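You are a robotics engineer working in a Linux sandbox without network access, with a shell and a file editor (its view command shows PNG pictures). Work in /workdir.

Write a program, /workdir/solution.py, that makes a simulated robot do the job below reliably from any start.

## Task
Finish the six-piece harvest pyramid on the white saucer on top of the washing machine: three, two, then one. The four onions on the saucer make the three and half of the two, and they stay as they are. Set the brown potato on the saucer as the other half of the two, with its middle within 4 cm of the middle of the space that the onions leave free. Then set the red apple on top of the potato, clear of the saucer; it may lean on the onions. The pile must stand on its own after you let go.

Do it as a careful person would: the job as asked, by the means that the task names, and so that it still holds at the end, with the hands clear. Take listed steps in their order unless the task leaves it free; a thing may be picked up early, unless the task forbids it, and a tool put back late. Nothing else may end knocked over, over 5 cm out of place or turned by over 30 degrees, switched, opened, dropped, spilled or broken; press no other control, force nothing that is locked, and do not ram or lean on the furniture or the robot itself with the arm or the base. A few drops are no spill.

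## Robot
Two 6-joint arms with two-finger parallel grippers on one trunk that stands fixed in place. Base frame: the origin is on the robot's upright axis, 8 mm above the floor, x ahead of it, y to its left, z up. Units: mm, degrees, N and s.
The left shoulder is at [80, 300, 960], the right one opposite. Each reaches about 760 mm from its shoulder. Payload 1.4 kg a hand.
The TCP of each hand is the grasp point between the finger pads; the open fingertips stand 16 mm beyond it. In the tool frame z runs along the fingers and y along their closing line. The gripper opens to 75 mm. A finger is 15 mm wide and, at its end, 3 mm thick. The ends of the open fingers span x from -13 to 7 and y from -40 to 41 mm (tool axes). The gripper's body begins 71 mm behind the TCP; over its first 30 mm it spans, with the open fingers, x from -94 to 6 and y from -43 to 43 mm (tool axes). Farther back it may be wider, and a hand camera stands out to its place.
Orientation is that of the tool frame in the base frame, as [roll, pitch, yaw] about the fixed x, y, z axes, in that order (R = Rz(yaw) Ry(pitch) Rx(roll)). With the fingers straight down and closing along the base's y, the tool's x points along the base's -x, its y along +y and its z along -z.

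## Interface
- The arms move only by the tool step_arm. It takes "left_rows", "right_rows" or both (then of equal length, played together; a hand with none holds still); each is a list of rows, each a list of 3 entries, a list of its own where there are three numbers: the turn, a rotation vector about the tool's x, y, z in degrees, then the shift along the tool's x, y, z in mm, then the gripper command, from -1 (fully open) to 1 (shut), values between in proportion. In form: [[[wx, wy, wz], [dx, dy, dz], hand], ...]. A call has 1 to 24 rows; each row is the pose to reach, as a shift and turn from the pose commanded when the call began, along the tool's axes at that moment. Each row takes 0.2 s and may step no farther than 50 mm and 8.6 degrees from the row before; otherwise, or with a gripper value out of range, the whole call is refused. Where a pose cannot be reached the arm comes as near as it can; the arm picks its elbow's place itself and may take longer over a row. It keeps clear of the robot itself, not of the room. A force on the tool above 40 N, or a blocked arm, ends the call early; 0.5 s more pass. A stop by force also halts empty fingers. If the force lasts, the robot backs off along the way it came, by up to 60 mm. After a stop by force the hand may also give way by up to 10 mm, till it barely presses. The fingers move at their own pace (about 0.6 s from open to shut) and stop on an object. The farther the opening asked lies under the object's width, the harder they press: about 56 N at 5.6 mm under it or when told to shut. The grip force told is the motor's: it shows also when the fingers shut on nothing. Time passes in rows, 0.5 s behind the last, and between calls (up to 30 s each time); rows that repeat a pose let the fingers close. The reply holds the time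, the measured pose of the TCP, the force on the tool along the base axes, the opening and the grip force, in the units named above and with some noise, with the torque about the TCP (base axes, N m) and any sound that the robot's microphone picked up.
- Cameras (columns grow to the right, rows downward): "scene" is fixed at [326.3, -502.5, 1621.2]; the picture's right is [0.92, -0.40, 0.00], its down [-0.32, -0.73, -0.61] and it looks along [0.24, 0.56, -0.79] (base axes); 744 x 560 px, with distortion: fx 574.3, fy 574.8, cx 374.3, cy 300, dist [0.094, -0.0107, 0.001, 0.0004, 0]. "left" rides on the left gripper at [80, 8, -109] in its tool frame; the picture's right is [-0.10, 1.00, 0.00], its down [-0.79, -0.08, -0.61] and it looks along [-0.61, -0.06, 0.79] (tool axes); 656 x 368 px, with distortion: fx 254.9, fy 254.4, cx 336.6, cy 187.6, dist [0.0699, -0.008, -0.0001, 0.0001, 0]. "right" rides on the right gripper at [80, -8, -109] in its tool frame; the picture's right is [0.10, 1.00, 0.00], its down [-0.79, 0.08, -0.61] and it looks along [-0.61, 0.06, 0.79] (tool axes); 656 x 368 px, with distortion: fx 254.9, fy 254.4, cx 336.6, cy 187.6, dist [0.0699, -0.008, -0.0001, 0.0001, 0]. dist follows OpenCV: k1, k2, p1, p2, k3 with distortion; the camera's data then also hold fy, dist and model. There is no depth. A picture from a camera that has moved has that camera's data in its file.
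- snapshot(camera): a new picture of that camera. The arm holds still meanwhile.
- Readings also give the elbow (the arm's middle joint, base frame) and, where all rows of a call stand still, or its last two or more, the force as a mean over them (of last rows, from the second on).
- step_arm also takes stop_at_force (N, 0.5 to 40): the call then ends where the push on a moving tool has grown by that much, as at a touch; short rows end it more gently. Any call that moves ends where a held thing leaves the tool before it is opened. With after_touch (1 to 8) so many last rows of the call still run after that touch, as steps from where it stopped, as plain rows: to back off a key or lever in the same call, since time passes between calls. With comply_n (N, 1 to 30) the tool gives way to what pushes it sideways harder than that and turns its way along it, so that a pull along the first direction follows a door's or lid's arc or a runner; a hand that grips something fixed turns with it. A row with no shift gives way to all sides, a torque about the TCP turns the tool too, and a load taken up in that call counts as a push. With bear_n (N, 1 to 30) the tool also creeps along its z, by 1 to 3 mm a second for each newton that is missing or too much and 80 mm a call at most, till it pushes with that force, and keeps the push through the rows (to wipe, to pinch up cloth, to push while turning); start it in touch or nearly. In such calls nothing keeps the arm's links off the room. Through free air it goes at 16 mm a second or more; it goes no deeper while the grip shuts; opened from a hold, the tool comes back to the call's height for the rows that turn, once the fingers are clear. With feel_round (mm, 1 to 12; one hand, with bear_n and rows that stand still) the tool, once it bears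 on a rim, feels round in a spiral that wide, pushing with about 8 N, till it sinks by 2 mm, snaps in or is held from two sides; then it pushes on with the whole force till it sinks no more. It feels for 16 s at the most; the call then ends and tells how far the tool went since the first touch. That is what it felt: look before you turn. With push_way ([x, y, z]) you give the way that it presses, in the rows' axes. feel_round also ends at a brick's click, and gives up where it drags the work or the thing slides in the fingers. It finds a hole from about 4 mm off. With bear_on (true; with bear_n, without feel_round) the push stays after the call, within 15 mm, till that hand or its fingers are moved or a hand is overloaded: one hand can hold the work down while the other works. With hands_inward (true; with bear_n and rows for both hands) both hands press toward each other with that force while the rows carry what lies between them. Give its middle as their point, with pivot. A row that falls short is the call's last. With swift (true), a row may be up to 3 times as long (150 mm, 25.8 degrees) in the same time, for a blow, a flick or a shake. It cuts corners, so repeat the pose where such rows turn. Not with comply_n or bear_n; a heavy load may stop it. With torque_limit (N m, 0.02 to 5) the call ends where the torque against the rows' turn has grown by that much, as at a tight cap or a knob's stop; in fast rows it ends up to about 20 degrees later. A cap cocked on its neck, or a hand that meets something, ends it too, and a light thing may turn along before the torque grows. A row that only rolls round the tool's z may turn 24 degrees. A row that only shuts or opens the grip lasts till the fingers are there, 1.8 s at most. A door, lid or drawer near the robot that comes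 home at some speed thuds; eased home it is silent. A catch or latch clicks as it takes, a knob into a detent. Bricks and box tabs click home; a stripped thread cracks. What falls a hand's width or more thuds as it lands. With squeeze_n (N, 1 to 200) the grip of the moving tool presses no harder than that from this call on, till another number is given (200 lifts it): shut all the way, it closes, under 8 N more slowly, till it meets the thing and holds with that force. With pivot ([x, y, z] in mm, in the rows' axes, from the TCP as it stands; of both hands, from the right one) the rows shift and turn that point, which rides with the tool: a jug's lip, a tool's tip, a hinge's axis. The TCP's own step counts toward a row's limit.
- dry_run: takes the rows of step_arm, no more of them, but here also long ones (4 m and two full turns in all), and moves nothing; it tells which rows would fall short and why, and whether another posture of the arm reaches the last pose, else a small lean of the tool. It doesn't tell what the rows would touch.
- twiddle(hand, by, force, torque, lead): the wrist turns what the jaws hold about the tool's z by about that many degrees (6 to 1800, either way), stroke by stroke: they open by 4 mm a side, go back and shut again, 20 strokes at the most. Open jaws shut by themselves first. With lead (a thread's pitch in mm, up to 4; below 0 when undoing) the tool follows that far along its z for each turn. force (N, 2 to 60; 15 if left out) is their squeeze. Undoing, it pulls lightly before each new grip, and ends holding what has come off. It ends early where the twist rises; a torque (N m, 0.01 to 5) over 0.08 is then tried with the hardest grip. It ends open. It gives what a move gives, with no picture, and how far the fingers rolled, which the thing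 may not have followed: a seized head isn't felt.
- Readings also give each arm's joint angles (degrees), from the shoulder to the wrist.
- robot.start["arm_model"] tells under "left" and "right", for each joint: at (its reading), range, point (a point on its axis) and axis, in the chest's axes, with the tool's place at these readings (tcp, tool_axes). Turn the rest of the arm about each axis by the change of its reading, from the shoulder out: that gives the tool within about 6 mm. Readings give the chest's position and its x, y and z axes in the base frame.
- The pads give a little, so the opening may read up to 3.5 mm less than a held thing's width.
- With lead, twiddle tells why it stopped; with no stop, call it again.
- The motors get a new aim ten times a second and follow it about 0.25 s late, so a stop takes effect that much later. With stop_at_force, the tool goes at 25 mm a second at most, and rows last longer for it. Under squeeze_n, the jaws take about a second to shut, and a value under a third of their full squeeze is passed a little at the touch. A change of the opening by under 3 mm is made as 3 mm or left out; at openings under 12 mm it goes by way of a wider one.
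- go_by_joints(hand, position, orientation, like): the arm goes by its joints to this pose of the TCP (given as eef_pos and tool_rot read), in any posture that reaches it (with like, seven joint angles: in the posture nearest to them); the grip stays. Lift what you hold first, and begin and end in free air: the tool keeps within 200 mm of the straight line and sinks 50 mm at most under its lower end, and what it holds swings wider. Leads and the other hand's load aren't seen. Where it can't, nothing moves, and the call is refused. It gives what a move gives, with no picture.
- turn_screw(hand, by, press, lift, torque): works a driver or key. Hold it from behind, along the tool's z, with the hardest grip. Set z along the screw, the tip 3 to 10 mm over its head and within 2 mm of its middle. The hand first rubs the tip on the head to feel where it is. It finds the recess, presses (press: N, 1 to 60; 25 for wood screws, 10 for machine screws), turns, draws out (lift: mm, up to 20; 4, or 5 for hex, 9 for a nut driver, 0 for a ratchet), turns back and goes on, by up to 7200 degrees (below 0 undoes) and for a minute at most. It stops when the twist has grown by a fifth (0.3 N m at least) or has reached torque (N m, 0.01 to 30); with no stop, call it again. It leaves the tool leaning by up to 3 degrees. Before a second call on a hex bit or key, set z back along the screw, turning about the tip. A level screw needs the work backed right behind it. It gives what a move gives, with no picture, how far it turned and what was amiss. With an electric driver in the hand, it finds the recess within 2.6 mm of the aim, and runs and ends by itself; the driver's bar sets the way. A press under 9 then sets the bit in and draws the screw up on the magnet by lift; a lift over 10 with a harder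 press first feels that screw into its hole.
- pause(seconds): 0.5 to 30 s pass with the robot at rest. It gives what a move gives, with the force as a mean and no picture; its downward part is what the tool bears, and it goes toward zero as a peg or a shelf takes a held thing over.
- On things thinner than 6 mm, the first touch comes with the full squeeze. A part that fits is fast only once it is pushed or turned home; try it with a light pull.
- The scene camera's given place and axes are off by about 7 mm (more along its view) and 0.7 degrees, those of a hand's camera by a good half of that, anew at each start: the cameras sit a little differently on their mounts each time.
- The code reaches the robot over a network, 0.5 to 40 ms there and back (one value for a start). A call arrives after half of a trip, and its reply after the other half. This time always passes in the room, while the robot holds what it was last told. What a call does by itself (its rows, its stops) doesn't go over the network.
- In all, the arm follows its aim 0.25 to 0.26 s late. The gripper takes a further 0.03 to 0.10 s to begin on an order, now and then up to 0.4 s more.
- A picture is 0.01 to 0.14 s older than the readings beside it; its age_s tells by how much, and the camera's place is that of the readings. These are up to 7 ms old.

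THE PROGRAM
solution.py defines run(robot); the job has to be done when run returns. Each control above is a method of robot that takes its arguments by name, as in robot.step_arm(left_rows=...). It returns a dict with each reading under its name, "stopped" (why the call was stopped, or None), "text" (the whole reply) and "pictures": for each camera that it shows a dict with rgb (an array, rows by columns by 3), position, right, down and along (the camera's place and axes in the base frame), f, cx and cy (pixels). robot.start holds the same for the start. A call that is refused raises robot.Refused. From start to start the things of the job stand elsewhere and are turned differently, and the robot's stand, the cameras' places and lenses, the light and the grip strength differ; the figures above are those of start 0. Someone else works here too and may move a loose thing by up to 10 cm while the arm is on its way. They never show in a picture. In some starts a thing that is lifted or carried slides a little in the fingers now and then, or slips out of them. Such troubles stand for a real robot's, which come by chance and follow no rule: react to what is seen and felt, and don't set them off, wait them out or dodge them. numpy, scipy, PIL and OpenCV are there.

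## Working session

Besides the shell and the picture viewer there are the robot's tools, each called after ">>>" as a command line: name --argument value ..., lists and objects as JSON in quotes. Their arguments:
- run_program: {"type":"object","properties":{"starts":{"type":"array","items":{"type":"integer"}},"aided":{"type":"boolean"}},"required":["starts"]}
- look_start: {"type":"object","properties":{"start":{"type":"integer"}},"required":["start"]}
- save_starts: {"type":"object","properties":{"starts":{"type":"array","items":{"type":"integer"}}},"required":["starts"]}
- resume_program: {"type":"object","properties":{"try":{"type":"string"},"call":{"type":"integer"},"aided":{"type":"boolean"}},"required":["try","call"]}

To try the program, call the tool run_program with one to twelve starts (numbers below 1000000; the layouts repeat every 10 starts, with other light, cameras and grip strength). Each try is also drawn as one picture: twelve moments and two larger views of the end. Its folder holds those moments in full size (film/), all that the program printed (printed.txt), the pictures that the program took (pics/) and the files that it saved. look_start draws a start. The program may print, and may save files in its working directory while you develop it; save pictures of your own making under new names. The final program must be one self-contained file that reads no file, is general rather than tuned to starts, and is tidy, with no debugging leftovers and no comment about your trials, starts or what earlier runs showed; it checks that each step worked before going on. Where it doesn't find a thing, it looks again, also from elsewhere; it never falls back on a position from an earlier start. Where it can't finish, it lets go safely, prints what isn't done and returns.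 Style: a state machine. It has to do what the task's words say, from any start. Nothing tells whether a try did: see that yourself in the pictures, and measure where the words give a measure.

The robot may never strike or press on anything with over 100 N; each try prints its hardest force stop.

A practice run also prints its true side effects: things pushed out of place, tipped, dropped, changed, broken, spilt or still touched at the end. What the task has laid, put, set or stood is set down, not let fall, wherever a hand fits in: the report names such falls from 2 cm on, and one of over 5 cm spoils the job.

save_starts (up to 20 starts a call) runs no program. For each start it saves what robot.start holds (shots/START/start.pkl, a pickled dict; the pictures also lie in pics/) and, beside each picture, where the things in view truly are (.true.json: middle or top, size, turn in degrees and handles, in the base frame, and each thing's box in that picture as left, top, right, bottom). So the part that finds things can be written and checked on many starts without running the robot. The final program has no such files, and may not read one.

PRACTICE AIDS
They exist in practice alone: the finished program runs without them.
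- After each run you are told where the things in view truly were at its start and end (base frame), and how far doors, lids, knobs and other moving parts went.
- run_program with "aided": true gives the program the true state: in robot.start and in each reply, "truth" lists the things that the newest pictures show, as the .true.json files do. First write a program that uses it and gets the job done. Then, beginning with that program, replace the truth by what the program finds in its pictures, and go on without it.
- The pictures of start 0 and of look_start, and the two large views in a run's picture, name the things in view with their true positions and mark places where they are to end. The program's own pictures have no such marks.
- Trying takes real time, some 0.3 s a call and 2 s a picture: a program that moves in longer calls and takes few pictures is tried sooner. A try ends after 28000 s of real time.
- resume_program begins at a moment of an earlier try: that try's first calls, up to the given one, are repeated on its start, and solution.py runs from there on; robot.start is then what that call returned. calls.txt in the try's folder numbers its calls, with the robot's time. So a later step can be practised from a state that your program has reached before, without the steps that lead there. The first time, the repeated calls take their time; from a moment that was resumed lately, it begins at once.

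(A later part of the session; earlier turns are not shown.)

```bash
cd /workdir && cat src/1_geometry.py src/2_vision.py
```

```text
"""Finish the harvest pyramid: the potato beside the onions, then the apple on the potato.

The job is a state machine (class Job). Things are simple round models, fitted to their
outlines in the pictures. All cameras are tied to one map by the things they see, so that their own
errors and those of the arms drop out. Units are mm, degrees and N.
"""
from collections import Counter, namedtuple

import cv2
import numpy as np
from scipy.ndimage import map_coordinates
from scipy.optimize import least_squares
from scipy.spatial.transform import Rotation

# ---------------------------------------------------------------------------- geometry

UP = np.array([0.0, 0.0, 1.0])


def length(vectors):
    return np.linalg.norm(vectors, axis=-1)


def unit(vectors):
    return vectors / length(vectors)[..., None]


def rotation(vector):
    return cv2.Rodrigues(np.radians(vector))[0]


def rotation_vector(matrix):
    return np.degrees(Rotation.from_matrix(matrix).as_rotvec())


def heading(azimuth):
    return rotation(azimuth * UP)[:, 0]


def azimuth_of(vector):
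    return np.degrees(np.arctan2(vector[1], vector[0]))


def line_angle(first, second):
    """The turn from the second to the first of two undirected lines."""
    return (first - second + 90) % 180 - 90


def tool_axes(azimuth, tilt):
    """Fingers raised by tilt from straight down toward azimuth, their closing line level."""
    return rotation(azimuth * UP) @ rotation([0.0, -tilt, 0.0]) @ np.diag([-1.0, 1.0, -1.0])


def lattice(half, step):
    """Shifts that fill a box of these half sizes."""
    ticks = [np.arange(-(h // step), h // step + 1) * step for h in half]
    return np.array(np.meshgrid(*ticks), float).reshape(3, -1).T


# ---------------------------------------------------------------------------- the things

# half: half the length, width and height; profile: the girth at the heights of LEVELS;
# red: how much a red skin speaks for the kind.
Kind = namedtuple("Kind", "name half profile red")
LEVELS = np.array([-1.0, -0.85, -0.6, -0.3, 0.0, 0.3, 0.6, 0.85, 1.0])
OVAL = (0.15, 0.55, 0.81, 0.96, 1.0, 0.96, 0.81, 0.55, 0.15)
POTATO = Kind("potato", (36.0, 26.0, 23.0), OVAL, -1.0)
APPLE = Kind("apple", (33.5, 33.5, 31.0), (0.24, 0.5, 0.71, 0.86, 0.96, 1.0, 0.94, 0.76, 0.48), 0.5)
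ONION = Kind("onion", (29.0, 29.0, 26.0), (0.41, 0.72, 0.92, 1.0, 0.92, 0.68, 0.38, 0.15, 0.02), 0.0)
NUT = Kind("nut", (17.0, 17.0, 15.5), OVAL, 0.0)

WASHER_HEIGHT = 850.0  # the standard size, as a first guess for the cameras to correct
SAUCER_RADIUS = 92.0
SAUCER_HEIGHT = 28.0
# From the saucer's middle: the row of three, the fourth onion, and the potato's place, which
# lies a little outward in the free space to leave room for the fingers.
ONION_PATTERN = np.array([[17.5, 61, 0], [22, 0, 0], [17.5, -61, 0], [-33.5, -34.5, 0]])
POTATO_PLACE = np.array([-48.0, 38.0, 0.0])


class Thing(namedtuple("Thing", "kind at yaw")):
    def extent(self, directions):
        """How far the thing reaches from its middle along each direction."""
        local = directions @ rotation(self.yaw * UP) * self.kind.half
        return np.max(length(local[:, :2])[:, None] * self.kind.profile
                      + local[:, 2:] * LEVELS, axis=1)

    def shifted(self, shift):
        return self._replace(at=self.at + shift)


def stands_on(upper, lower):
    offset = upper.at - lower.at
    return length(offset[:2]) < 30 and offset[2] > 38


def middle_of(group):
    return np.mean([thing.at for thing in group], axis=0)


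def moved(group, shift, turn=(0.0, 0.0, 0.0)):
    """The group, shifted and turned about its middle. Each thing stays upright."""
    middle, spin = middle_of(group), rotation(turn)
    return [Thing(t.kind, middle + shift + spin @ (t.at - middle), t.yaw + turn[2]) for t in group]


# ---------------------------------------------------------------------------- pictures

RANGE_DOUBT = 0.04  # the share by which a distance, judged from one picture, may be off
Fit = namedtuple("Fit", "shift turn covariance share")


def pixels(image, places):
    return map_coordinates(image, [places[..., 1], places[..., 0]], order=1, cval=0.0)


class View:
    """One picture. The produce is told from the grey washer by its warm colour."""

    def __init__(self, picture, wobble):
        self.eye = np.array(picture["position"], float)
        self.axes = np.array([picture["right"], picture["down"], picture["along"]], float).T
        self.focal = np.array([picture["f"], picture.get("fy", picture["f"])])
        self.centre = np.array([picture["cx"], picture["cy"]])
        self.distortion = np.array(picture.get("dist", np.zeros(5)), float)
        self.wobble = wobble  # how far the axes may be off

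        rgb = cv2.GaussianBlur(np.asarray(picture["rgb"], np.float32), (0, 0), 0.8)
        rgb = np.maximum(rgb - np.float32(0.6 * np.percentile(rgb[::4, ::4], 0.3)), 5)
        tints = (rgb / rgb.mean(2, keepdims=True))[::4, ::4].reshape(-1, 3)
        white = np.median(tints, axis=0)
        for _ in range(3):
            nearest = np.argsort(length(tints - white))[:len(tints) // 3]
            white = np.median(tints[nearest], axis=0)
        red, green, blue = np.moveaxis(rgb / white, 2, 0)
        grey = (red + green + blue) / 3
        self.brightness = np.log(grey + 10)
        self.warmth = (red - blue) / grey
        self.blush = (red - 2 * green + blue) / grey
        self.produce = np.clip((self.warmth - 0.12) / 0.17, 0, 1)
        self.redness = np.clip((self.blush - 0.25 * self.warmth) / 0.2, 0, 1) * self.produce
        self.open_range = np.full(grey.shape, np.inf, np.float32)  # how far each pixel can see

    def project(self, points):
        local = (points - self.eye) @ self.axes
        plane = np.clip(local[..., :2] / np.maximum(local[..., 2:], 1), -1.8, 1.8)
        r2 = (plane ** 2).sum(-1, keepdims=True)
        bend = 1 + r2 * (self.distortion[0] + r2 * self.distortion[1])
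        return plane * bend * self.focal + self.centre

    def slack(self, place, landmark):
        """The covariance that the best of fits leaves between the place and the landmark."""
        sight = RANGE_DOUBT * (place - self.eye)
        across = 0.5 + np.radians(self.wobble) * length(place - landmark)
        return across ** 2 * np.eye(3) + np.outer(sight, sight)

    def hide(self, corners):
        """Disregard what lies behind the convex body with these corners."""
        cover = np.full_like(self.open_range, np.inf)
        hull = cv2.convexHull(np.int32(self.project(corners).round()))
        cv2.fillConvexPoly(cover, hull, length(corners - self.eye).mean() + 30)
        self.open_range = np.minimum(self.open_range, cover)

    def outline(self, thing, count=48, scale=1.0):
        """Pixels round the thing; its middle may be an array of many places."""
        angles = np.linspace(0, 2 * np.pi, count, endpoint=False)[:, None]

        def spokes(sight):
            side = unit(np.cross(sight, UP) + 1e-9)
            return side * np.cos(angles) + np.cross(side, unit(sight)) * np.sin(angles)

        sights = (thing.at - self.eye)[..., None, :]
        sight = sights.reshape(-1, 3).mean(0)
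        extents = thing.extent(spokes(sight) - sight * np.mean(thing.kind.half) / (sight @ sight))
        radii = np.min(extents / np.maximum(np.cos(angles - angles.T), 1e-3), axis=1)
        return self.project(self.eye + sights + scale * radii[:, None] * spokes(sights))

    def clear_of(self, others, distance=1e3):
        """The pixels that show what is at this distance, and none of the others."""
        mask = np.float32(self.open_range > distance)
        for thing in others:
            cv2.fillPoly(mask, [np.int32(self.outline(thing, scale=1.08).round())], 0)
        return mask

    def scores(self, group, shifts, others=()):
        """For each shift, how well the group fits there: warm inside, and plain around."""
        clear = self.clear_of(others, length(middle_of(group) + shifts.mean(0) - self.eye))
        plain = (1 - 2 * self.produce) * clear + 0.4 * (1 - clear)
        total = np.zeros(len(shifts))
        for thing in group:
            skin = (2 * self.produce - 1 + thing.kind.red * self.redness) * clear
            for image, scale in ((skin, 0.45), (skin, 0.88), (plain, 1.17)):
                total += pixels(image, self.outline(thing.shifted(shifts), 12, scale)).mean(1)
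        return total / (3 * len(group))

    def contrasts(self, thing, shifts, others):
        """For each shift, how much the picture changes across the thing's outline."""
        clear = self.clear_of(others, length(thing.at - self.eye))
        inner, outer = (self.outline(thing.shifted(shifts), 24, scale) for scale in (0.88, 1.12))
        cooling = np.maximum(pixels(self.warmth, inner) - pixels(self.warmth, outer), 0)
        shading = np.abs(pixels(self.brightness, inner) - pixels(self.brightness, outer))
        shown = pixels(clear, inner) * pixels(clear, outer)
        return (shown * np.sqrt(cooling + 0.4 * shading)).sum(1) / (shown.sum(1) + 3)

    def warm_at(self, group, shifts):
        """For each shift, how many of the group's middles fall on produce."""
        return sum(pixels(self.produce, self.project(thing.at + shifts)) for thing in group)

    def clutter(self, points):
        """The strongest contrast at these points, which is low on a bare surface."""
        smooth = cv2.GaussianBlur(self.brightness, (0, 0), 1.5)
        calm = (1 - np.hypot(*np.gradient(smooth))) * self.clear_of([])
        return 1 - np.percentile(pixels(calm, self.project(points)), 1)

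    def edges(self, thing, others, reach):
        """Where the thing ends near its outline: spoke numbers, pixels and normals."""
        line = self.outline(thing)
        spokes = line - line.mean(0)
        normals = unit((np.roll(line, -1, 0) - np.roll(line, 1, 0))[:, ::-1] * [1, -1] + 1e-9)
        normals *= np.sign((spokes * normals).sum())
        span, width = max(2, round(reach * length(spokes).mean())), 5
        steps = np.arange(-2 * span - width, 2 * span + width + 1) / 2
        offsets = steps[width:-width] + 0.25
        places = line[:, None] + normals[:, None] * steps[:, None]

        def drops(image):
            sums = np.cumsum(pixels(image, places), axis=1) / width
            return 2 * sums[:, width:-width] - sums[:, :-2 * width] - sums[:, 2 * width:]

        cooling = drops(self.warmth)
        strength = length(np.dstack([np.maximum(cooling, -0.3 * cooling), 0.7 * drops(self.blush),
                                     0.4 * drops(self.brightness)]))
        peaks = (strength > np.roll(strength, 1, 1)) & (strength > np.roll(strength, -1, 1))
        peaks[:, [0, -1]] = False
        merit = (peaks & (strength > 0.08)) * strength / (strength + 0.15)
        merit *= np.exp(-0.7 * (offsets / span) ** 2)
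        found = line + normals * offsets[merit.argmax(1), None]
        distance = length(thing.at - self.eye)
        in_front = [other for other in others if length(other.at - self.eye) < distance + 20]
        clear = self.clear_of(in_front, distance)
        good = merit.any(1) & (pixels(clear, line) * pixels(clear, found + 3 * normals) > 0.99)
        return np.flatnonzero(good), found[good], normals[good]

    def fit(self, group, others, doubt, turn_doubt=10.0):
        """Find the group within about twice the doubt of its place. None if it isn't there."""
        doubt = np.ones(3) * doubt
        shifts = lattice(2 * doubt, max(3.0, doubt.max() / 3))
        scores = self.scores(group, shifts, others)
        best = np.argmax(scores - 0.01 * length(shifts / doubt) ** 2)
        if scores[best] < 0.25:
            return None
        # The unknowns: shift, turn, and how much blur and odd shape swell the outline.
        pixel = length(middle_of(group) - self.eye) / self.focal[0]
        spread = np.r_[doubt, self.wobble, self.wobble, turn_doubt, 0.5 + 0.5 * pixel]
        unknowns = np.r_[shifts[best], np.zeros(4)]

        def errors(x, edges):
            return np.concatenate([
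                pixel * ((found - self.outline(thing)[spokes]) * normals).sum(1) - x[6]
                for thing, (spokes, found, normals) in zip(moved(group, x[:3], x[3:6]), edges)])

        def weighted(x, edges):
            off = errors(x, edges) / 2
            return np.r_[0.5 * off / (1 + off ** 2) ** 0.35, x / spread]

        for reach in np.minimum((0.35, 0.25, 0.18), doubt.max() / 12):
            trial = moved(group, unknowns[:3], unknowns[3:6])
            edges = [self.edges(thing, [*others, *trial[:i], *trial[i + 1:]], reach)
                     for i, thing in enumerate(trial)]
            if len(errors(unknowns, edges)) < 10:
                return None
            result = least_squares(weighted, unknowns, args=(edges,), ftol=1e-4)
            unknowns = result.x
        share = np.sum(np.abs(errors(unknowns, edges)) < 3) / (48 * len(group))
        covariance = np.linalg.inv(result.jac.T @ result.jac)[:3, :3]
        return Fit(unknowns[:3], unknowns[3:6], covariance, share)


def anchor(view, group, others, doubt, least_share=0.15):
    """Move the camera so that it sees the group where the map has it. Gives the shift."""
    fit = view.fit(group, others, doubt, turn_doubt=view.wobble)
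    if fit is None or fit.share < least_share:
        return None
    middle, spin = middle_of(group), rotation(-fit.turn)
    view.eye, view.axes = middle + spin @ (view.eye - fit.shift - middle), spin @ view.axes
    return -fit.shift


def locate(thing, views, others, doubt, landmark, covariance=None):
    """The thing at the place on which the views agree; they are anchored at the landmark.

    The covariance tells how well its place was known before, if better than by the doubt.
    """
    prior = np.diag(np.ones(3) / np.square(doubt))
    weight = prior if covariance is None else np.linalg.inv(covariance)
    pull, turns = np.zeros(3), []
    for view in views:
        fit = view.fit([thing], others, doubt)
        if fit is None or fit.share < 0.25:
            continue
        sureness = np.linalg.inv(fit.covariance)
        damping = np.linalg.inv(np.eye(3) + (sureness - prior) @ view.slack(thing.at, landmark))
        weight = weight + damping @ (sureness - prior)
        pull += damping @ sureness @ fit.shift
        turns.append(fit.turn)
    if not turns:
        return None
    return moved([thing], np.linalg.solve(weight, pull), np.mean(turns, axis=0))[0]


def best_match(groups, shifts, views, others, least):
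    """Try each group at each shift. Gives the best one, if its scores add up to the least."""
    best = None
    for group in groups:
        warm = np.max([view.warm_at(group, shifts) for view in views], axis=0)
        likely = shifts[warm > len(group) - 0.5]
        if len(likely):
            scores = sum(view.scores(group, likely, others) for view in views)
            if scores.max() > least:
                least, best = scores.max(), moved(group, likely[scores.argmax()])
    return best


def best_turned(thing, views, others):
    """The thing, turned as the views show it, each at a place of its own choice."""
    shifts = lattice((14, 14, 4), 2)
    return max((thing._replace(yaw=yaw) for yaw in range(0, 180, 15)),
               key=lambda trial: sum(view.contrasts(trial, shifts, others).max() for view in views))


class Saucer:
    """The saucer and the washer's top, as they follow from the four onions."""

    def __init__(self, onions):
        self.onions = onions
        along = unit(onions[0].at - onions[2].at)
        across = np.cross(along, UP)
        across *= np.sign(across @ (onions[1].at - onions[3].at))
        axes = np.array([across, along, UP]).T
        self.middle = middle_of(onions) - axes @ ONION_PATTERN.mean(0) - ONION.half[2] * UP
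        self.free_space = self.middle + axes @ (ONION_PATTERN[3] * [1, -1, 1])
        self.potato_place = self.middle + axes @ POTATO_PLACE + POTATO.half[2] * UP
        self.top = self.middle[2] - SAUCER_HEIGHT

    def fills_space(self, thing):
        return length((thing.at - self.free_space)[:2]) < 32

    def beyond_rim(self, points):
        return length((points - self.middle)[..., :2]) - SAUCER_RADIUS

    def distance(self, points):
        return np.hypot(np.maximum(self.beyond_rim(points), 0),
                        np.maximum(points[..., 2] - self.middle[2], 0))

    def resting_places(self, kind):
        """Where the middle of such a thing may be: on the top, the saucer or the pile."""
        places = self.middle + lattice((400, 450, 0), 6) + kind.half[2] * UP
        inside = self.beyond_rim(places) < 0
        on_pile = places[inside & (kind is APPLE)] + 2 * POTATO.half[2] * UP
        return np.r_[places[~inside] - SAUCER_HEIGHT * UP, places[inside], on_pile]
```

```bash
cd /workdir && cat src/3_arm.py src/4_plan.py
```

```text
# ---------------------------------------------------------------------------- the arms

FULL_GAP = 75.0
SQUEEZE = 20.0
DROOP = 3.5  # the soft arm points this much lower than it reads
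LEAST_ELBOW = 27.0  # nearer to straight, the elbow no longer steers the hand
FRICTION_PLAY = np.array([0.15, 0.65, 0.45, 0.4, 0.2, 0.15])  # a joint trails its aim by this
LEAST_TRAVEL = np.array([0.08, 0.25, 0.12, 0.12, 0.08, 0.08])  # less is no change of direction
MOST_LEAD = 4.0  # a joint that trails by more has had its aim taken back by the robot
# The open finger at +y in tool axes: the edge that its camera sees, and the rest of its hull.
FINGER_EDGE = np.array([[-31, 37.5, -22], [-10.5, 37.5, 12], [4.8, 37.5, 16], [6.2, 39.9, 16],
                        [6.5, 44.9, -12.6], [6.5, 54.7, -36]])
FINGER_ROOT = np.array([[6, 62, -58], [6, 37.5, -58], [-45, 37.5, -58], [-45, 62, -58]])
PALM = lattice((1, 1, 1), 1) * [50, 62, 20] + [-44, 0, -82]
CAMERA = np.array([80.0, 0.0, -109.0])
MOUNT_ERRORS = lattice((9, 9, 7.5), 0.75) * [1, 1, 2]  # in the camera's axes


class Halted(Exception):
    """A move ended early or was refused."""


class Linkage:
    """The kinematics of one arm."""

    def __init__(self, start, side):
        model = start["arm_model"][side]
        chest, origin = np.array(start["chest axes"]), np.array(start["chest position"])
        self.joints = [i for i, (low, high) in enumerate(model["range"]) if high > low]
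        self.home = np.array(model["at"], float)[self.joints]
        self.low, self.high = (np.array(model["range"], float)[self.joints] + [4, -4]).T
        self.low[2] = LEAST_ELBOW
        self.points = np.array(model["point"])[self.joints] @ chest + origin
        self.hinges = np.array(model["axis"])[self.joints] @ chest
        self.tcp = np.array(model["tcp"]) @ chest + origin
        self.axes = (np.array(model["tool_axes"]) @ chest).T

    def forward(self, angles):
        """The TCP, the tool's axes and the Jacobian."""
        spin, shift, hinges, points = np.eye(3), np.zeros(3), [], []
        for hinge, point, change in zip(self.hinges, self.points, angles - self.home):
            hinges.append(spin @ hinge)
            points.append(spin @ point + shift)
            spin = spin @ rotation(hinge * change)
            shift = points[-1] - spin @ point
        tcp = spin @ self.tcp + shift
        return tcp, spin @ self.axes, np.c_[np.radians(np.cross(hinges, tcp - points)), hinges].T

    def solve(self, tcp, axes, angles, slack=0.0):
        """The joint angles nearest to this pose, and by how much they miss it."""
        low, high = self.low - slack, self.high + slack
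        scale = np.array([1, 1, 1, 3.5, 3.5, 3.5])
        for _ in range(25):
            now, now_axes, jacobian = self.forward(angles)
            error = np.r_[tcp - now, rotation_vector(axes @ now_axes.T)] * scale
            if length(error) < 0.1:
                break
            jacobian *= scale[:, None]
            urge = jacobian.T @ error
            jacobian *= np.where(urge < 0, angles > low, angles < high)
            step = np.linalg.solve(jacobian.T @ jacobian + 0.01 * np.eye(6), jacobian.T @ error)
            angles = np.clip(angles + step / max(1, np.abs(step).max() / 25), low, high)
        return angles, length(error)


class Arm:
    """One arm with its hand and camera. Places are those of the map."""

    def __init__(self, robot, side):
        self.robot, self.side = robot, side
        self.outward = 1 if side == "left" else -1
        self.linkage = Linkage(robot.start, side)
        self.drift = np.zeros(3)  # from where the TCP is read to where it is in the map
        self.read(robot.start)
        self.aim = self.angles.copy()
        self.ways = np.zeros(6)
        self.grip = -1.0
        self.mount_scores = -1e-4 * length(MOUNT_ERRORS)

    @property
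    def at(self):
        return self.tcp + self.drift

    @property
    def droop(self):
        return rotation(DROOP * heading(self.bearing(self.tcp) + 90))

    @property
    def holding(self):
        return self.grip == 1.0 and self.gap > 35

    def bearing(self, place):
        return azimuth_of(place - self.linkage.points[0])

    def read(self, reply):
        self.tcp = np.array(reply[self.side + "_eef_pos"], float)
        self.axes = Rotation.from_euler("xyz", reply[self.side + "_tool_rot"], True).as_matrix()
        self.gap = reply[self.side + "_finger_gap"]
        angles = np.array(reply[self.side + "_joint angles"], float)[self.linkage.joints]
        self.angles = self.linkage.solve(self.tcp, self.axes, angles, slack=11.0)[0]

    def play(self, aims, **options):
        """Command these joint angles one after the other."""
        for first in range(0, len(aims), 24):
            batch = aims[first:first + 24]
            origin, axes, _ = self.linkage.forward(self.aim)
            rows = [[rotation_vector(axes.T @ turned).tolist(), ((tcp - origin) @ axes).tolist(),
                     self.grip] for tcp, turned, _ in map(self.linkage.forward, batch)]
            try:
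                reply = self.robot.step_arm(**{self.side + "_rows": rows}, **options)
            except self.robot.Refused as refusal:
                raise Halted(str(refusal)) from refusal
            self.read(reply)
            if reply["stopped"]:
                self.aim = self.angles
                raise Halted(reply["stopped"])
            self.aim = self.angles + np.clip(batch[-1] - self.angles, -MOST_LEAD, MOST_LEAD)

    def move(self, poses, step=25.0):
        """Go straight through the poses, aiming ahead by what weight and friction take away."""
        lead = self.aim - self.angles
        place, axes, angles, mark, aims = self.at, self.axes, self.angles, self.angles, []
        for next_place, next_axes in poses:
            shift, turn = next_place - place, rotation_vector(next_axes @ axes.T)
            count = int(max(length(shift) / step, length(turn) / 5)) + 1
            for part in np.arange(1, count + 1) / count:
                angles, _ = self.linkage.solve(place + part * shift - self.drift,
                                               rotation(part * turn) @ axes, angles)
                going = np.abs(angles - mark) > LEAST_TRAVEL
                ways = np.where(going, np.sign(angles - mark), self.ways)
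                lead = lead + FRICTION_PLAY * (ways - self.ways)
                self.ways, mark = ways, np.where(going, angles, mark)
                aims.append(angles + lead)
            place, axes = next_place, next_axes
        self.play(aims)

    def settle(self, place, axes, step=12.0, tolerance=1.5):
        """Move, and correct until the readings agree."""
        for _ in range(4):
            self.move([(place, axes)], step)
            if np.all(np.abs(self.at - place) < np.array([1, 1, 2]) * tolerance):
                break
        if length(self.at - place) > 10 + tolerance:
            raise Halted("the hand does not get to its place")

    def open(self, gap=FULL_GAP):
        self.grip = max(-1.0, 1 - 2 * gap / FULL_GAP)
        self.play([self.aim])

    def let_go(self):
        """Ease the grip first, so that the fingers steady the thing while it comes to rest."""
        width = self.gap
        for play in (5.5, 17):
            self.open(width + play)

    def shut(self):
        self.grip = 1.0
        self.play([self.aim], squeeze_n=SQUEEZE)

    def touch_down(self, place, axes):
        """Sink toward the place until something bears the load, then stop pressing on it.

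        Tells whether anything was met.
        """
        step, stalled = 2.5, 0.0
        free_lead = self.aim - self.angles
        for _ in range(40):
            height = self.at[2]
            below = np.r_[place[:2], height - step]
            if stalled:
                lower, _ = self.linkage.solve(below - self.drift, self.axes, self.angles, slack=5.0)
                self.play([self.aim + lower - self.angles])
            else:
                self.move([(below, axes)])
            if height - self.at[2] > step / 2:
                stalled, free_lead = 0.0, self.aim - self.angles
            else:
                stalled += step
            wrist_yields = rotation_vector(axes.T @ self.axes)[1] < -1.3
            if stalled >= (5 if wrist_yields else 12 if self.at[2] < place[2] + 4 else 17):
                self.play([self.angles + free_lead])
                return True
            if self.at[2] < place[2] - 25:
                break
        return False

    def look(self):
        """A view from the hand's camera, placed by its fingers and corrected for the droop."""
        view = View(self.robot.snapshot(camera=self.side)["pictures"][self.side], wobble=2.5)
        if self.gap > FULL_GAP - 0.7:
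            self.mount_scores += self.finger_contrast(view)
        view.eye += view.axes @ MOUNT_ERRORS[self.mount_scores.argmax()]
        self.hide_hand(view, self.tcp, self.axes)
        view.eye, view.axes = self.at + self.droop @ (view.eye - self.tcp), self.droop @ view.axes
        return view

    def hide_hand(self, view, place, axes, margin=0.0):
        finger = np.r_[FINGER_EDGE, FINGER_ROOT] - [0, (FULL_GAP - self.gap) / 2, 0]
        padding = margin * np.r_[np.eye(3), -np.eye(3)]
        for corners in (finger, finger * [1, -1, 1], PALM):
            view.hide(place + (corners[:, None] + padding).reshape(-1, 3) @ axes.T)

    def finger_contrast(self, view):
        """For each error of the camera's mount, the contrast along the open fingers' edges."""
        brightness, total = view.brightness, np.zeros(len(MOUNT_ERRORS))
        for mirror in ([1, 1, 1], [1, -1, 1]):
            corners = self.tcp + (FINGER_EDGE * mirror) @ self.axes.T
            for start, end in zip(corners, corners[1:]):
                points = np.linspace(start, end, int(length(end - start) / 2.5) + 2)
                normal = 1.3 * unit(view.project(end) - view.project(start))[::-1] * [1, -1]
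                places = view.project(points[:, None] - MOUNT_ERRORS @ view.axes.T)
                steps = pixels(brightness, places + normal) - pixels(brightness, places - normal)
                total += np.sqrt(np.abs(steps) + 0.02).sum(0)
        return total


# ---------------------------------------------------------------------------- planning

# One way of one hand. The tilt stays the same throughout, so that the thing comes down on the
# side that it lay on. final is False where it is only handed on by way of the washer's top.
Transfer = namedtuple("Transfer", "arm thing pick_axes goal place_axes final")

LOOK_DISTANCES = (105.0, 45.0)
GRIP_DEPTH = 3.0  # the thing's middle lies this far beyond the TCP
GRIP_RISE = 3.0  # and this far under it
CAMERA_MARGIN = 19.0
# Spheres (x, y, z, radius) in tool axes that cover a shut finger, and the rest of the hand.
FINGER_SPHERES = np.array([[-3, 1, 10, 7], [-8, 2, -8, 12], [-14, 6, -32, 18], [-14, 14, -62, 22]])
BODY_SPHERES = np.array([[-44, 0, -100, 50], [-44, 0, -170, 50], [45, 0, -115, 14], [*CAMERA, 24]])


def grip_point(middle, axes):
    return middle - GRIP_DEPTH * axes[:, 2] + GRIP_RISE * UP


class Planner:
    """Chooses hands, grips and paths that keep clear of the saucer and of the other things."""

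    def __init__(self, saucer, obstacles):
        self.saucer, self.obstacles = saucer, obstacles

    def room(self, points, radii):
        distances = [length(points - t.at) - t.kind.half[0] for t in self.obstacles]
        return np.min(np.array([self.saucer.distance(points), *distances]) - radii)

    def hand_room(self, place, axes, gap):
        finger = FINGER_SPHERES + [0, gap / 2, 0, 0]
        spheres = np.r_[finger, finger * [1, -1, 1, 1], BODY_SPHERES]
        return self.room(place + spheres[:, :3] @ axes.T, spheres[:, 3])

    def stances(self, arm, middle, tilt, gap):
        """The azimuths from which the hand can be round a thing there, with their costs."""
        found, angles = [], arm.linkage.home
        for swing in np.arange(-64.0, 65.0, 8.0):
            azimuth = arm.bearing(middle) + swing
            axes = tool_axes(azimuth, tilt)
            place = grip_point(middle, axes)
            room = min(self.hand_room(place - back * axes[:, 2], axes, gap)
                       for back in (0, 20, *LOOK_DISTANCES))
            if room < 3 or (place + axes @ CAMERA)[2] < self.saucer.top + CAMERA_MARGIN:
                continue
            angles, miss = arm.linkage.solve(place - arm.drift, axes, angles)
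            if miss < 1:
                cost = max(0, 30 - room) ** 2 / 20 + max(0, 68 - angles[2]) ** 2 / 30
                found.append((azimuth, cost + swing ** 2 / 200))
        return found

    def direct(self, arm, thing, goal, final):
        """The best transfer by this hand and its cost, which is infinite if there is none."""
        best = (np.inf, None)
        outward = azimuth_of(goal - self.saucer.middle)
        for tilt in (25, 32, 40, 46, 51, 55, 58, 60):
            picks = self.stances(arm, thing.at, tilt, FULL_GAP)
            places = picks and self.stances(arm, goal, tilt, 2 * thing.kind.half[1] + 10)
            for pick, pick_cost in picks:
                for place, place_cost in places:
                    cost = pick_cost + place_cost + abs(tilt - 40) / 4
                    if thing.kind is POTATO:
                        askew = line_angle(thing.yaw, pick)
                        cost += askew ** 2 / 60 + line_angle(place + askew, outward) ** 2 / 200
                    if cost < best[0]:
                        best = cost, Transfer(arm, thing, tool_axes(pick, tilt),
                                              goal, tool_axes(place, tilt), final)
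        return best

    def bare_spots(self, thing, views):
        """Places for the thing round the saucer that show neither an edge nor anything else."""
        disc = lattice((55, 55, 0), 3)
        disc = disc[length(disc) < 55] - thing.kind.half[2] * UP
        middle = self.saucer.middle + (thing.kind.half[2] - SAUCER_HEIGHT) * UP
        spots = [middle + (SAUCER_RADIUS + 80) * heading(azimuth) for azimuth in range(0, 360, 10)]
        return [spot for spot in spots if self.room(spot, thing.kind.half[0]) > 35
                and np.median([view.clutter(spot + disc) for view in views]) < 0.03]

    def transfer(self, arms, thing, goal, views):
        """The next transfer that brings the thing to the goal or within the other hand's reach."""
        options = [self.direct(arm, thing, goal, True) for arm in arms]
        if min(cost for cost, _ in options) > 25 and thing.kind is APPLE or not any(
                transfer for _, transfer in options):
            spots = sorted(self.bare_spots(thing, views), key=lambda spot: max(
                length(spot - arm.linkage.points[0]) for arm in arms))
            for spot in spots[:2]:
                for giver, taker in (arms, arms[::-1]):
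                    cost, transfer = self.direct(giver, thing, spot, False)
                    if transfer:
                        onward, _ = self.direct(taker, thing._replace(at=spot), goal, True)
                        options.append((cost + onward + 10, transfer))
        return min(options, key=lambda option: option[0])[1]

    def side_view(self, arm, transfer):
        """A pose from which this hand sees the other one's goal as squarely from the side as it can."""
        for swing, back in ((90, 190), (90, 240), (80, 240), (70, 260), (60, 300), (45, 380)):
            azimuth = azimuth_of(transfer.place_axes[:, 2]) - arm.outward * swing
            place = np.r_[transfer.goal[:2], self.saucer.top + 110 + back / 2] - back * heading(azimuth)
            axes = tool_axes(azimuth, 47)
            angles, miss = arm.linkage.solve(place - arm.drift, axes, arm.angles)
            if miss < 1 and angles[2] > 45:
                break
        return place, axes

    def carry_path(self, arm, kind, end, end_axes):
        """Poses in a straight line to the end, as low as the things on the way allow."""
        turn = rotation_vector(end_axes @ arm.axes.T)
        parts = np.linspace(0, 1, int(length(end - arm.at) / 18) + 2)[1:]
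        axes = [rotation(part * turn) @ arm.axes for part in parts]
        places = arm.at + parts[:, None] * (end - arm.at)
        places[:-1, 2] = min(arm.at[2], end[2])
        for place, turned in zip(places[:-1], axes):
            while min(self.hand_room(place, turned, arm.gap),
                      self.room(place - 5 * UP, np.mean(kind.half))) < 22:
                place += 4 * UP
        heights = places[:, 2]
        heights = np.max(heights - 18 * np.abs(parts - parts[:, None]) * len(parts), axis=1)
        places[:, 2] = np.minimum(np.maximum.accumulate(heights),
                                  np.maximum.accumulate(heights[::-1])[::-1])
        return [*zip(places, axes), (end, end_axes)]
```

```bash
cd /workdir && cat src/5_job.py; cat build.sh; cat dev/harness.py
```

```text
# ---------------------------------------------------------------------------- the job

# Where the hands wait and look from: TCP for the left hand, inward turn and tilt.
LOOKOUTS = [((340, 270, 1100), 20, 43), ((300, 330, 1050), 0, 30), ((420, 240, 1130), 5, 46)]
# Where the load is checked on its way down: how far behind and above its goal.
HOVERS = {POTATO: [(45, 60), (12, 22)], APPLE: [(30, 28), (0, 13)]}
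# Searches for the load: the doubt of its place, and the share of its outline that must show.
STILL_THERE = (1.2, 0.6)
ANYWHERE_IN_HAND = (7.0, 0.4)
LEAST_SCORES = {ONION: 0.42, APPLE: 1.0, POTATO: 1.0, NUT: 0.8}
MOST_VISITS = 14


class Job:
    """The state machine. Each state is a method that returns the next one, or None at the end."""

    def __init__(self, robot):
        self.robot = robot
        self.arms = [Arm(robot, "left"), Arm(robot, "right")]
        self.visits = Counter()
        self.lookout = 0
        self.views = []
        self.saucer = None
        self.things = {}
        self.transfer = None
        self.load = np.zeros(3)  # the held thing's middle in tool axes
        self.undone = "the potato is not on the saucer and the apple is not on it"
        self.trouble = "nothing"

    def run(self):
        state = self.unfold
        while state:
            self.visits[state] += 1
            if self.visits[state] > MOST_VISITS:
                state = self.give_up
            try:
                state = state()
            except Halted as halt:
                state = self.setback(f"a move ended early ({halt})", self.recover)

    # ------------------------------------------------------------------------ helpers

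    def setback(self, trouble, state):
        self.trouble = trouble
        print("Setback:", trouble)
        return state

    def others(self, kind):
        return [*self.saucer.onions, *(t for t in self.things.values() if t.kind is not kind)]

    def idle_arm(self):
        return self.arms[self.transfer.arm is self.arms[0]]

    def planner(self, kind):
        return Planner(self.saucer, self.others(kind))

    def scene_view(self):
        return View(self.robot.snapshot(camera="scene")["pictures"]["scene"], wobble=0.8)

    def park(self, arm):
        place, inward, tilt = LOOKOUTS[self.lookout % len(LOOKOUTS)]
        place = np.array(place) * [1, arm.outward, 1] + arm.drift
        if length(place - arm.at) > 30:
            rise = np.clip(place[2] - 60 - arm.at[2], 0, None)
            back = heading(arm.bearing(arm.at)) * arm.axes[2, 0] * rise / 2
            arm.move([(arm.at + rise * UP + back, arm.axes),
                      (place, tool_axes(-inward * arm.outward, tilt))])

    def find_onions(self, view):
        if self.saucer:
            onions, doubt = self.saucer.onions, (50, 50, 2)
        else:
            patterns = [[Thing(ONION, rotation(yaw * UP) @ (place * [1, mirror, 1]), 0.0)
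                         for place in ONION_PATTERN]
                        for mirror in (1, -1) for yaw in range(0, 360, 10)]
            height = WASHER_HEIGHT + SAUCER_HEIGHT + ONION.half[2]
            within_reach = lattice((300, 400, 0), 8) + [620, 0, height]
            onions = best_match(patterns, within_reach, [view], [], LEAST_SCORES[ONION])
            doubt = (15, 15, 6)
        fit = onions and view.fit(onions, [], doubt)
        return moved(onions, fit.shift, fit.turn * UP) if fit and fit.share > 0.25 else None

    def pinpoint(self, thing):
        """Enter the thing in the map, if the views show it near this place."""
        thing = locate(thing, self.views, self.others(thing.kind), (9, 9, 3), self.saucer.middle)
        if thing:
            self.things[thing.kind] = thing

    def search(self, kind):
        others = self.others(kind)
        yaws = range(0, 180, 45) if kind is POTATO else [0]
        match = best_match([[Thing(kind, np.zeros(3), yaw)] for yaw in yaws],
                           self.saucer.resting_places(kind), self.views, others, LEAST_SCORES[kind])
        if match:
            self.pinpoint(best_turned(match[0], self.views, others) if kind is POTATO else match[0])

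    def held(self):
        arm, thing = self.transfer.arm, self.transfer.thing
        turn = rotation_vector(arm.axes @ self.transfer.pick_axes.T)[2]
        return Thing(thing.kind, arm.at + arm.axes @ self.load, thing.yaw + turn)

    def see_load(self, view, searches=(STILL_THERE, ANYWHERE_IN_HAND)):
        """Measure where the thing sits in the fingers. Tells whether it is there."""
        for doubt, least_share in searches:
            fit = view.fit([self.held()], [], doubt, turn_doubt=20.0)
            if fit and fit.share > least_share:
                self.load = self.load + fit.shift @ self.transfer.arm.axes
                return True
        return False

    def anchor_on_pile(self, view, doubt):
        """Anchor the view on the pile, and on the potato above all if it is to bear the load."""
        held = self.held()
        below = [self.things[POTATO]] if held.kind is APPLE else []
        shift = anchor(view, [*self.saucer.onions, *below], [held], doubt)
        if shift is not None and below:
            shift = anchor(view, below, [*self.saucer.onions, held.shifted(shift)], 3.0)
        return shift is not None

    def sight_goal(self, doubt):
        """Measure the load against the pile with both hands' cameras. Tells whether that worked."""
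        arm = self.transfer.arm
        own, side = arm.look(), self.idle_arm().look()
        self.see_load(own)
        before_camera = (self.held().at - own.eye) @ own.axes
        covariance = seen = None
        if self.anchor_on_pile(own, doubt):
            arm.drift = arm.drift + own.eye + own.axes @ before_camera - self.held().at
            covariance = own.slack(self.held().at, self.transfer.goal)
        if self.anchor_on_pile(side, 22.0):
            arm.hide_hand(side, arm.at, arm.droop @ arm.axes, margin=6.0)
            held = self.held()
            seen = locate(held, [side], self.others(held.kind), 8.0, self.transfer.goal, covariance)
        if seen:
            arm.drift = arm.drift + seen.at - held.at
        return seen is not None or covariance is not None

    def hand_place(self, back=0.0, up=0.0):
        """Where the TCP is when the load is this far behind and above its goal."""
        axes = self.transfer.place_axes
        return (self.transfer.goal - axes @ self.load
                - back * heading(azimuth_of(axes[:, 2])) + up * UP)

    def abandon(self, trouble):
        """Bring the load back to where it lay."""
        self.transfer = self.transfer._replace(
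            goal=self.transfer.thing.at, place_axes=self.transfer.pick_axes, final=False)
        return self.setback(trouble, self.carry)

    # ------------------------------------------------------------------------ states

    def unfold(self):
        for arm in self.arms:
            arm.move([(arm.at + 130 * UP, tool_axes(-20 * arm.outward, 10))])
            arm.look()
        return self.survey

    def survey(self):
        """With the hands out of the way, map the saucer and the loose things."""
        for arm in self.arms:
            self.park(arm)
        views = [self.scene_view(), *(arm.look() for arm in self.arms)]
        onions = next(filter(None, map(self.find_onions, views)), None)
        if onions is None:
            return self.setback("the onions are not to be seen", self.look_elsewhere)
        self.saucer = Saucer(onions)
        self.views = [view for view in views if anchor(view, onions, [], 20.0) is not None]
        potato, self.things = self.things.get(POTATO), {}
        if potato and self.saucer.fills_space(potato):
            self.pinpoint(potato)  # it may be half hidden by now
        for kind in (APPLE, POTATO, NUT):
            if kind not in self.things:
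                self.search(kind)
        return self.decide

    def look_elsewhere(self):
        self.lookout += 1
        return self.survey if self.lookout < 2 * len(LOOKOUTS) else self.give_up

    def decide(self):
        """Judge the pile by the survey, and plan the step that is missing."""
        potato, apple = self.things.get(POTATO), self.things.get(APPLE)
        if potato is None:
            return self.setback("the potato is not to be seen", self.look_elsewhere)
        if not self.saucer.fills_space(potato):
            self.undone = "the potato is not in its place and the apple is not on it"
            thing, goal = potato, self.saucer.potato_place
        else:
            self.undone = "the apple is not on the potato"
            thing, goal = apple, potato.at + (POTATO.half[2] + APPLE.half[2]) * UP
            if apple is None:
                return self.setback("the apple is not to be seen", self.look_elsewhere)
            if stands_on(apple, potato):
                print("The pyramid stands, and the hands are clear.")
                return None
        self.transfer = self.planner(thing.kind).transfer(self.arms, thing, goal, self.views)
        if self.transfer is None:
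            return self.setback(f"no hand can reach the {thing.kind.name}", self.look_elsewhere)
        return self.approach

    def approach(self):
        """Close in on the thing, checking at each stop that it is still there."""
        arm, thing, axes = self.transfer[:3]
        place = grip_point(thing.at, axes)
        first = place - LOOK_DISTANCES[0] * axes[:, 2]
        arm.move([(np.r_[first[:2] - 20 * axes[:2, 2], self.saucer.top + 150], axes), (first, axes)])
        for back, doubt in zip(LOOK_DISTANCES, (16.0, 7.0)):
            arm.settle(place - back * axes[:, 2], axes, step=20.0, tolerance=4.0)
            shift = anchor(arm.look(), [thing], self.others(thing.kind), doubt, least_share=0.4)
            if shift is None or length(shift) > 2.2 * doubt:
                return self.setback(f"the {thing.kind.name} is no longer there", self.survey)
            arm.drift = arm.drift + shift
        return self.grasp

    def grasp(self):
        arm, thing, axes = self.transfer[:3]
        place = grip_point(thing.at, axes)
        arm.settle(place - 35 * axes[:, 2], axes)
        arm.settle(place, axes, step=8.0)
        arm.shut()
        self.load = (thing.at - arm.at) @ arm.axes
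        seen = arm.holding and self.see_load(arm.look(), [ANYWHERE_IN_HAND])
        if not seen or length(self.load) > 18:
            return self.setback(f"the {thing.kind.name} is not well in the hand", self.release)
        return self.carry

    def carry(self):
        arm, kind = self.transfer.arm, self.transfer.thing.kind
        arm.move([(arm.at + 35 * UP - 12 * arm.axes[:, 2], arm.axes)], step=12.0)
        end = self.hand_place(*HOVERS[kind][0]) if self.transfer.final else self.hand_place(0, 22)
        if arm.holding:
            arm.move(self.planner(kind).carry_path(arm, kind, end, self.transfer.place_axes), 28.0)
        if not arm.holding:
            return self.setback(f"the {kind.name} slipped out", self.recover)
        return self.align if self.transfer.final else self.lower

    def align(self):
        """Bring the load over its goal by sight."""
        arm, kind, axes = self.transfer.arm, self.transfer.thing.kind, self.transfer.place_axes
        watcher = self.idle_arm()
        watcher.move([self.planner(kind).side_view(watcher, self.transfer)])
        for hover, doubt in zip(HOVERS[kind], ((17, 17, 8), 4.0)):
            arm.settle(self.hand_place(*hover), axes, tolerance=3.0)
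            if not arm.holding:
                return self.setback(f"the {kind.name} slipped out", self.recover)
            if not self.sight_goal(doubt):
                return self.abandon("the pile is not where it was")
        return self.lower

    def lower(self):
        """Set the load down by touch, and check where it rests before letting go."""
        arm, kind, axes = self.transfer.arm, self.transfer.thing.kind, self.transfer.place_axes
        arm.settle(self.hand_place(0, 12 if self.transfer.final else 20), axes, step=6.0)
        touched = arm.touch_down(self.hand_place(), axes)
        if not self.transfer.final:
            return self.release
        if touched:
            if kind is APPLE:
                self.sight_goal(2.5)
            else:
                self.see_load(arm.look())
            off = self.held().at - self.transfer.goal
            if length(off[:2]) < (6 if kind is APPLE else 12) and abs(off[2]) < 10:
                return self.release
        arm.move([(arm.at + 22 * UP, axes)], step=8.0)
        return self.setback(f"the {kind.name} came down beside its place", self.align)

    def release(self):
        arm = self.transfer.arm
        if arm.holding:
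            arm.let_go()
        else:
            arm.open()
        arm.move([(arm.at - 60 * arm.axes[:, 2], arm.axes)], step=8.0)
        arm.open()
        return self.survey

    def recover(self):
        """After a halt or a slip: go on with what is still held, else clear the hands."""
        if self.transfer and self.transfer.arm.holding:
            return self.carry
        for arm in self.arms:
            if arm.grip > -1:
                arm.move([(arm.at - 50 * arm.axes[:, 2] + 20 * UP, arm.axes)], step=12.0)
                arm.open()
        return self.survey

    def give_up(self):
        try:
            for arm in self.arms:
                if arm.holding:
                    self.abandon(self.trouble)
                    for step in (self.carry, self.lower, self.release):
                        step()
                self.park(arm)
        except Halted as halt:
            print("The hands could not be cleared:", halt)
        print(f"Not done: {self.undone}. Last trouble: {self.trouble}.")
        return None


def run(robot):
    Job(robot).run()
#!/bin/bash
cd /workdir; if [ "$1" = final ]; then cat src/[1-5]*.py > solution.py; else cat src/[1-5]*.py dev/harness.py > solution.py; fi; python3 -m py_compile solution.py; wc -l solution.py


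# ===== dev harness
import pickle, sys, time, traceback
np.set_printoptions(precision=1, suppress=True, linewidth=200)
MOST_VISITS = 7
class Logged:
    def __init__(s, robot):
        s.robot = robot; s.start = robot.start; s.Refused = robot.Refused; s.log = [('start', {}, robot.start)]; s.truth = {}; s.note(robot.start)
    def note(s, r):
        for t in r.get('truth') or []: s.truth[t['name']] = t
        s.t = r.get('t', getattr(s, 't', 0))
    def __getattr__(s, n):
        def call(**kw):
            r = getattr(s.robot, n)(**kw); s.log.append((n, kw, r)); s.note(r); return r
        return call
def instrument(rb):
    def rel(n):
        S = rb.truth['pot saucer']; return (np.array(rb.truth[n]['centre']) - S['centre'] + [0, 0, 14])
    def true():
        if 'pot saucer' not in rb.truth: return ''
        return ' TRUE ' + ' '.join(f"{n[0]} {rel(n)} y{rb.truth[n]['yaw']:.0f} t{rb.truth[n]['tilt']}" for n in ('potato', 'apple') if n in rb.truth)
    def wrap(cls, name, after):
        f = getattr(cls, name)
        def g(self, *a, **k):
            n0 = len(rb.log)
            if cls is Job: rb.marks.append((name, n0, pickle.dumps(snap(self))))
            r = f(self, *a, **k); after(self, r, *a); return r
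        g.__name__ = name; setattr(cls, name, g)
    def snap(j):
        T = lambda t: (t.kind.name, t.at, t.yaw)
        return dict(onions=j.saucer and [T(t) for t in j.saucer.onions], things=[T(t) for t in j.things.values()], load=j.load, truth=rb.truth,
                    transfer=j.transfer and (j.transfer.arm.side, T(j.transfer.thing), *j.transfer[2:]),
                    arms=[{k: (v.astype(np.float32) if k == 'mount_scores' else v) for k, v in vars(a).items() if k not in ('robot', 'linkage')} for a in j.arms])
    rb.marks = []
    def say(*a): print(f'[{len(rb.log) - 1} t{rb.t:.0f}]', *a)
    def surveyed(j, r):
        if j.saucer: say('survey', len(j.views), 'saucer', j.saucer.middle, *[f'{k.name} {t.at - j.saucer.middle + [0, 0, 28]} y{t.yaw:.0f}' for k, t in j.things.items()], true(), *[MOUNT_ERRORS[a.mount_scores.argmax()] for a in j.arms])
    def decided(j, r):
        t = j.transfer
        if r and r.__name__ == 'approach': say('plan', t.arm.side, t.thing.kind.name, 'tilt %.0f az %.0f -> %.0f' % (np.degrees(np.arccos(-t.pick_axes[2, 2])), azimuth_of(t.pick_axes[:, 2]), azimuth_of(t.place_axes[:, 2])), t.goal, t.final)
    wrap(Job, 'survey', surveyed); wrap(Job, 'decide', decided)
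    for n in ('approach', 'grasp', 'carry', 'lower', 'release', 'recover'):
        wrap(Job, n, lambda j, r, n=n: j.transfer and say(n, 'drift', j.transfer.arm.drift, 'load', j.load, 'gap', j.transfer.arm.gap, 'q3 %.0f' % j.transfer.arm.angles[2], true()))
    def sighted(j, r, *a):
        h = j.held(); ref = j.things[POTATO].at if h.kind is APPLE else j.saucer.middle - [0, 0, 28]; e = ''
        if 'pot saucer' in rb.truth: e = f"ERR {h.at - ref - (rel('apple') - rel('potato') if h.kind is APPLE else rel('potato'))}"
        say('  sight', r, h.at - ref, e, 'drift', j.transfer.arm.drift, 'load', j.load)
    wrap(Job, 'sight_goal', sighted)
    wrap(Arm, 'touch_down', lambda a, r, p, *x: say('  touch', r, a.at - p))
def run(robot):
    out = sys.stdout; sys.stdout = open('out.txt', 'w'); rb = Logged(robot); instrument(rb)
    try: Job(rb).run()
    except Exception: traceback.print_exc(file=sys.stdout)
    finally:
        sys.stdout.close(); sys.stdout = out; pickle.dump((rb.log, rb.marks), open('log.pkl', 'wb'))
```

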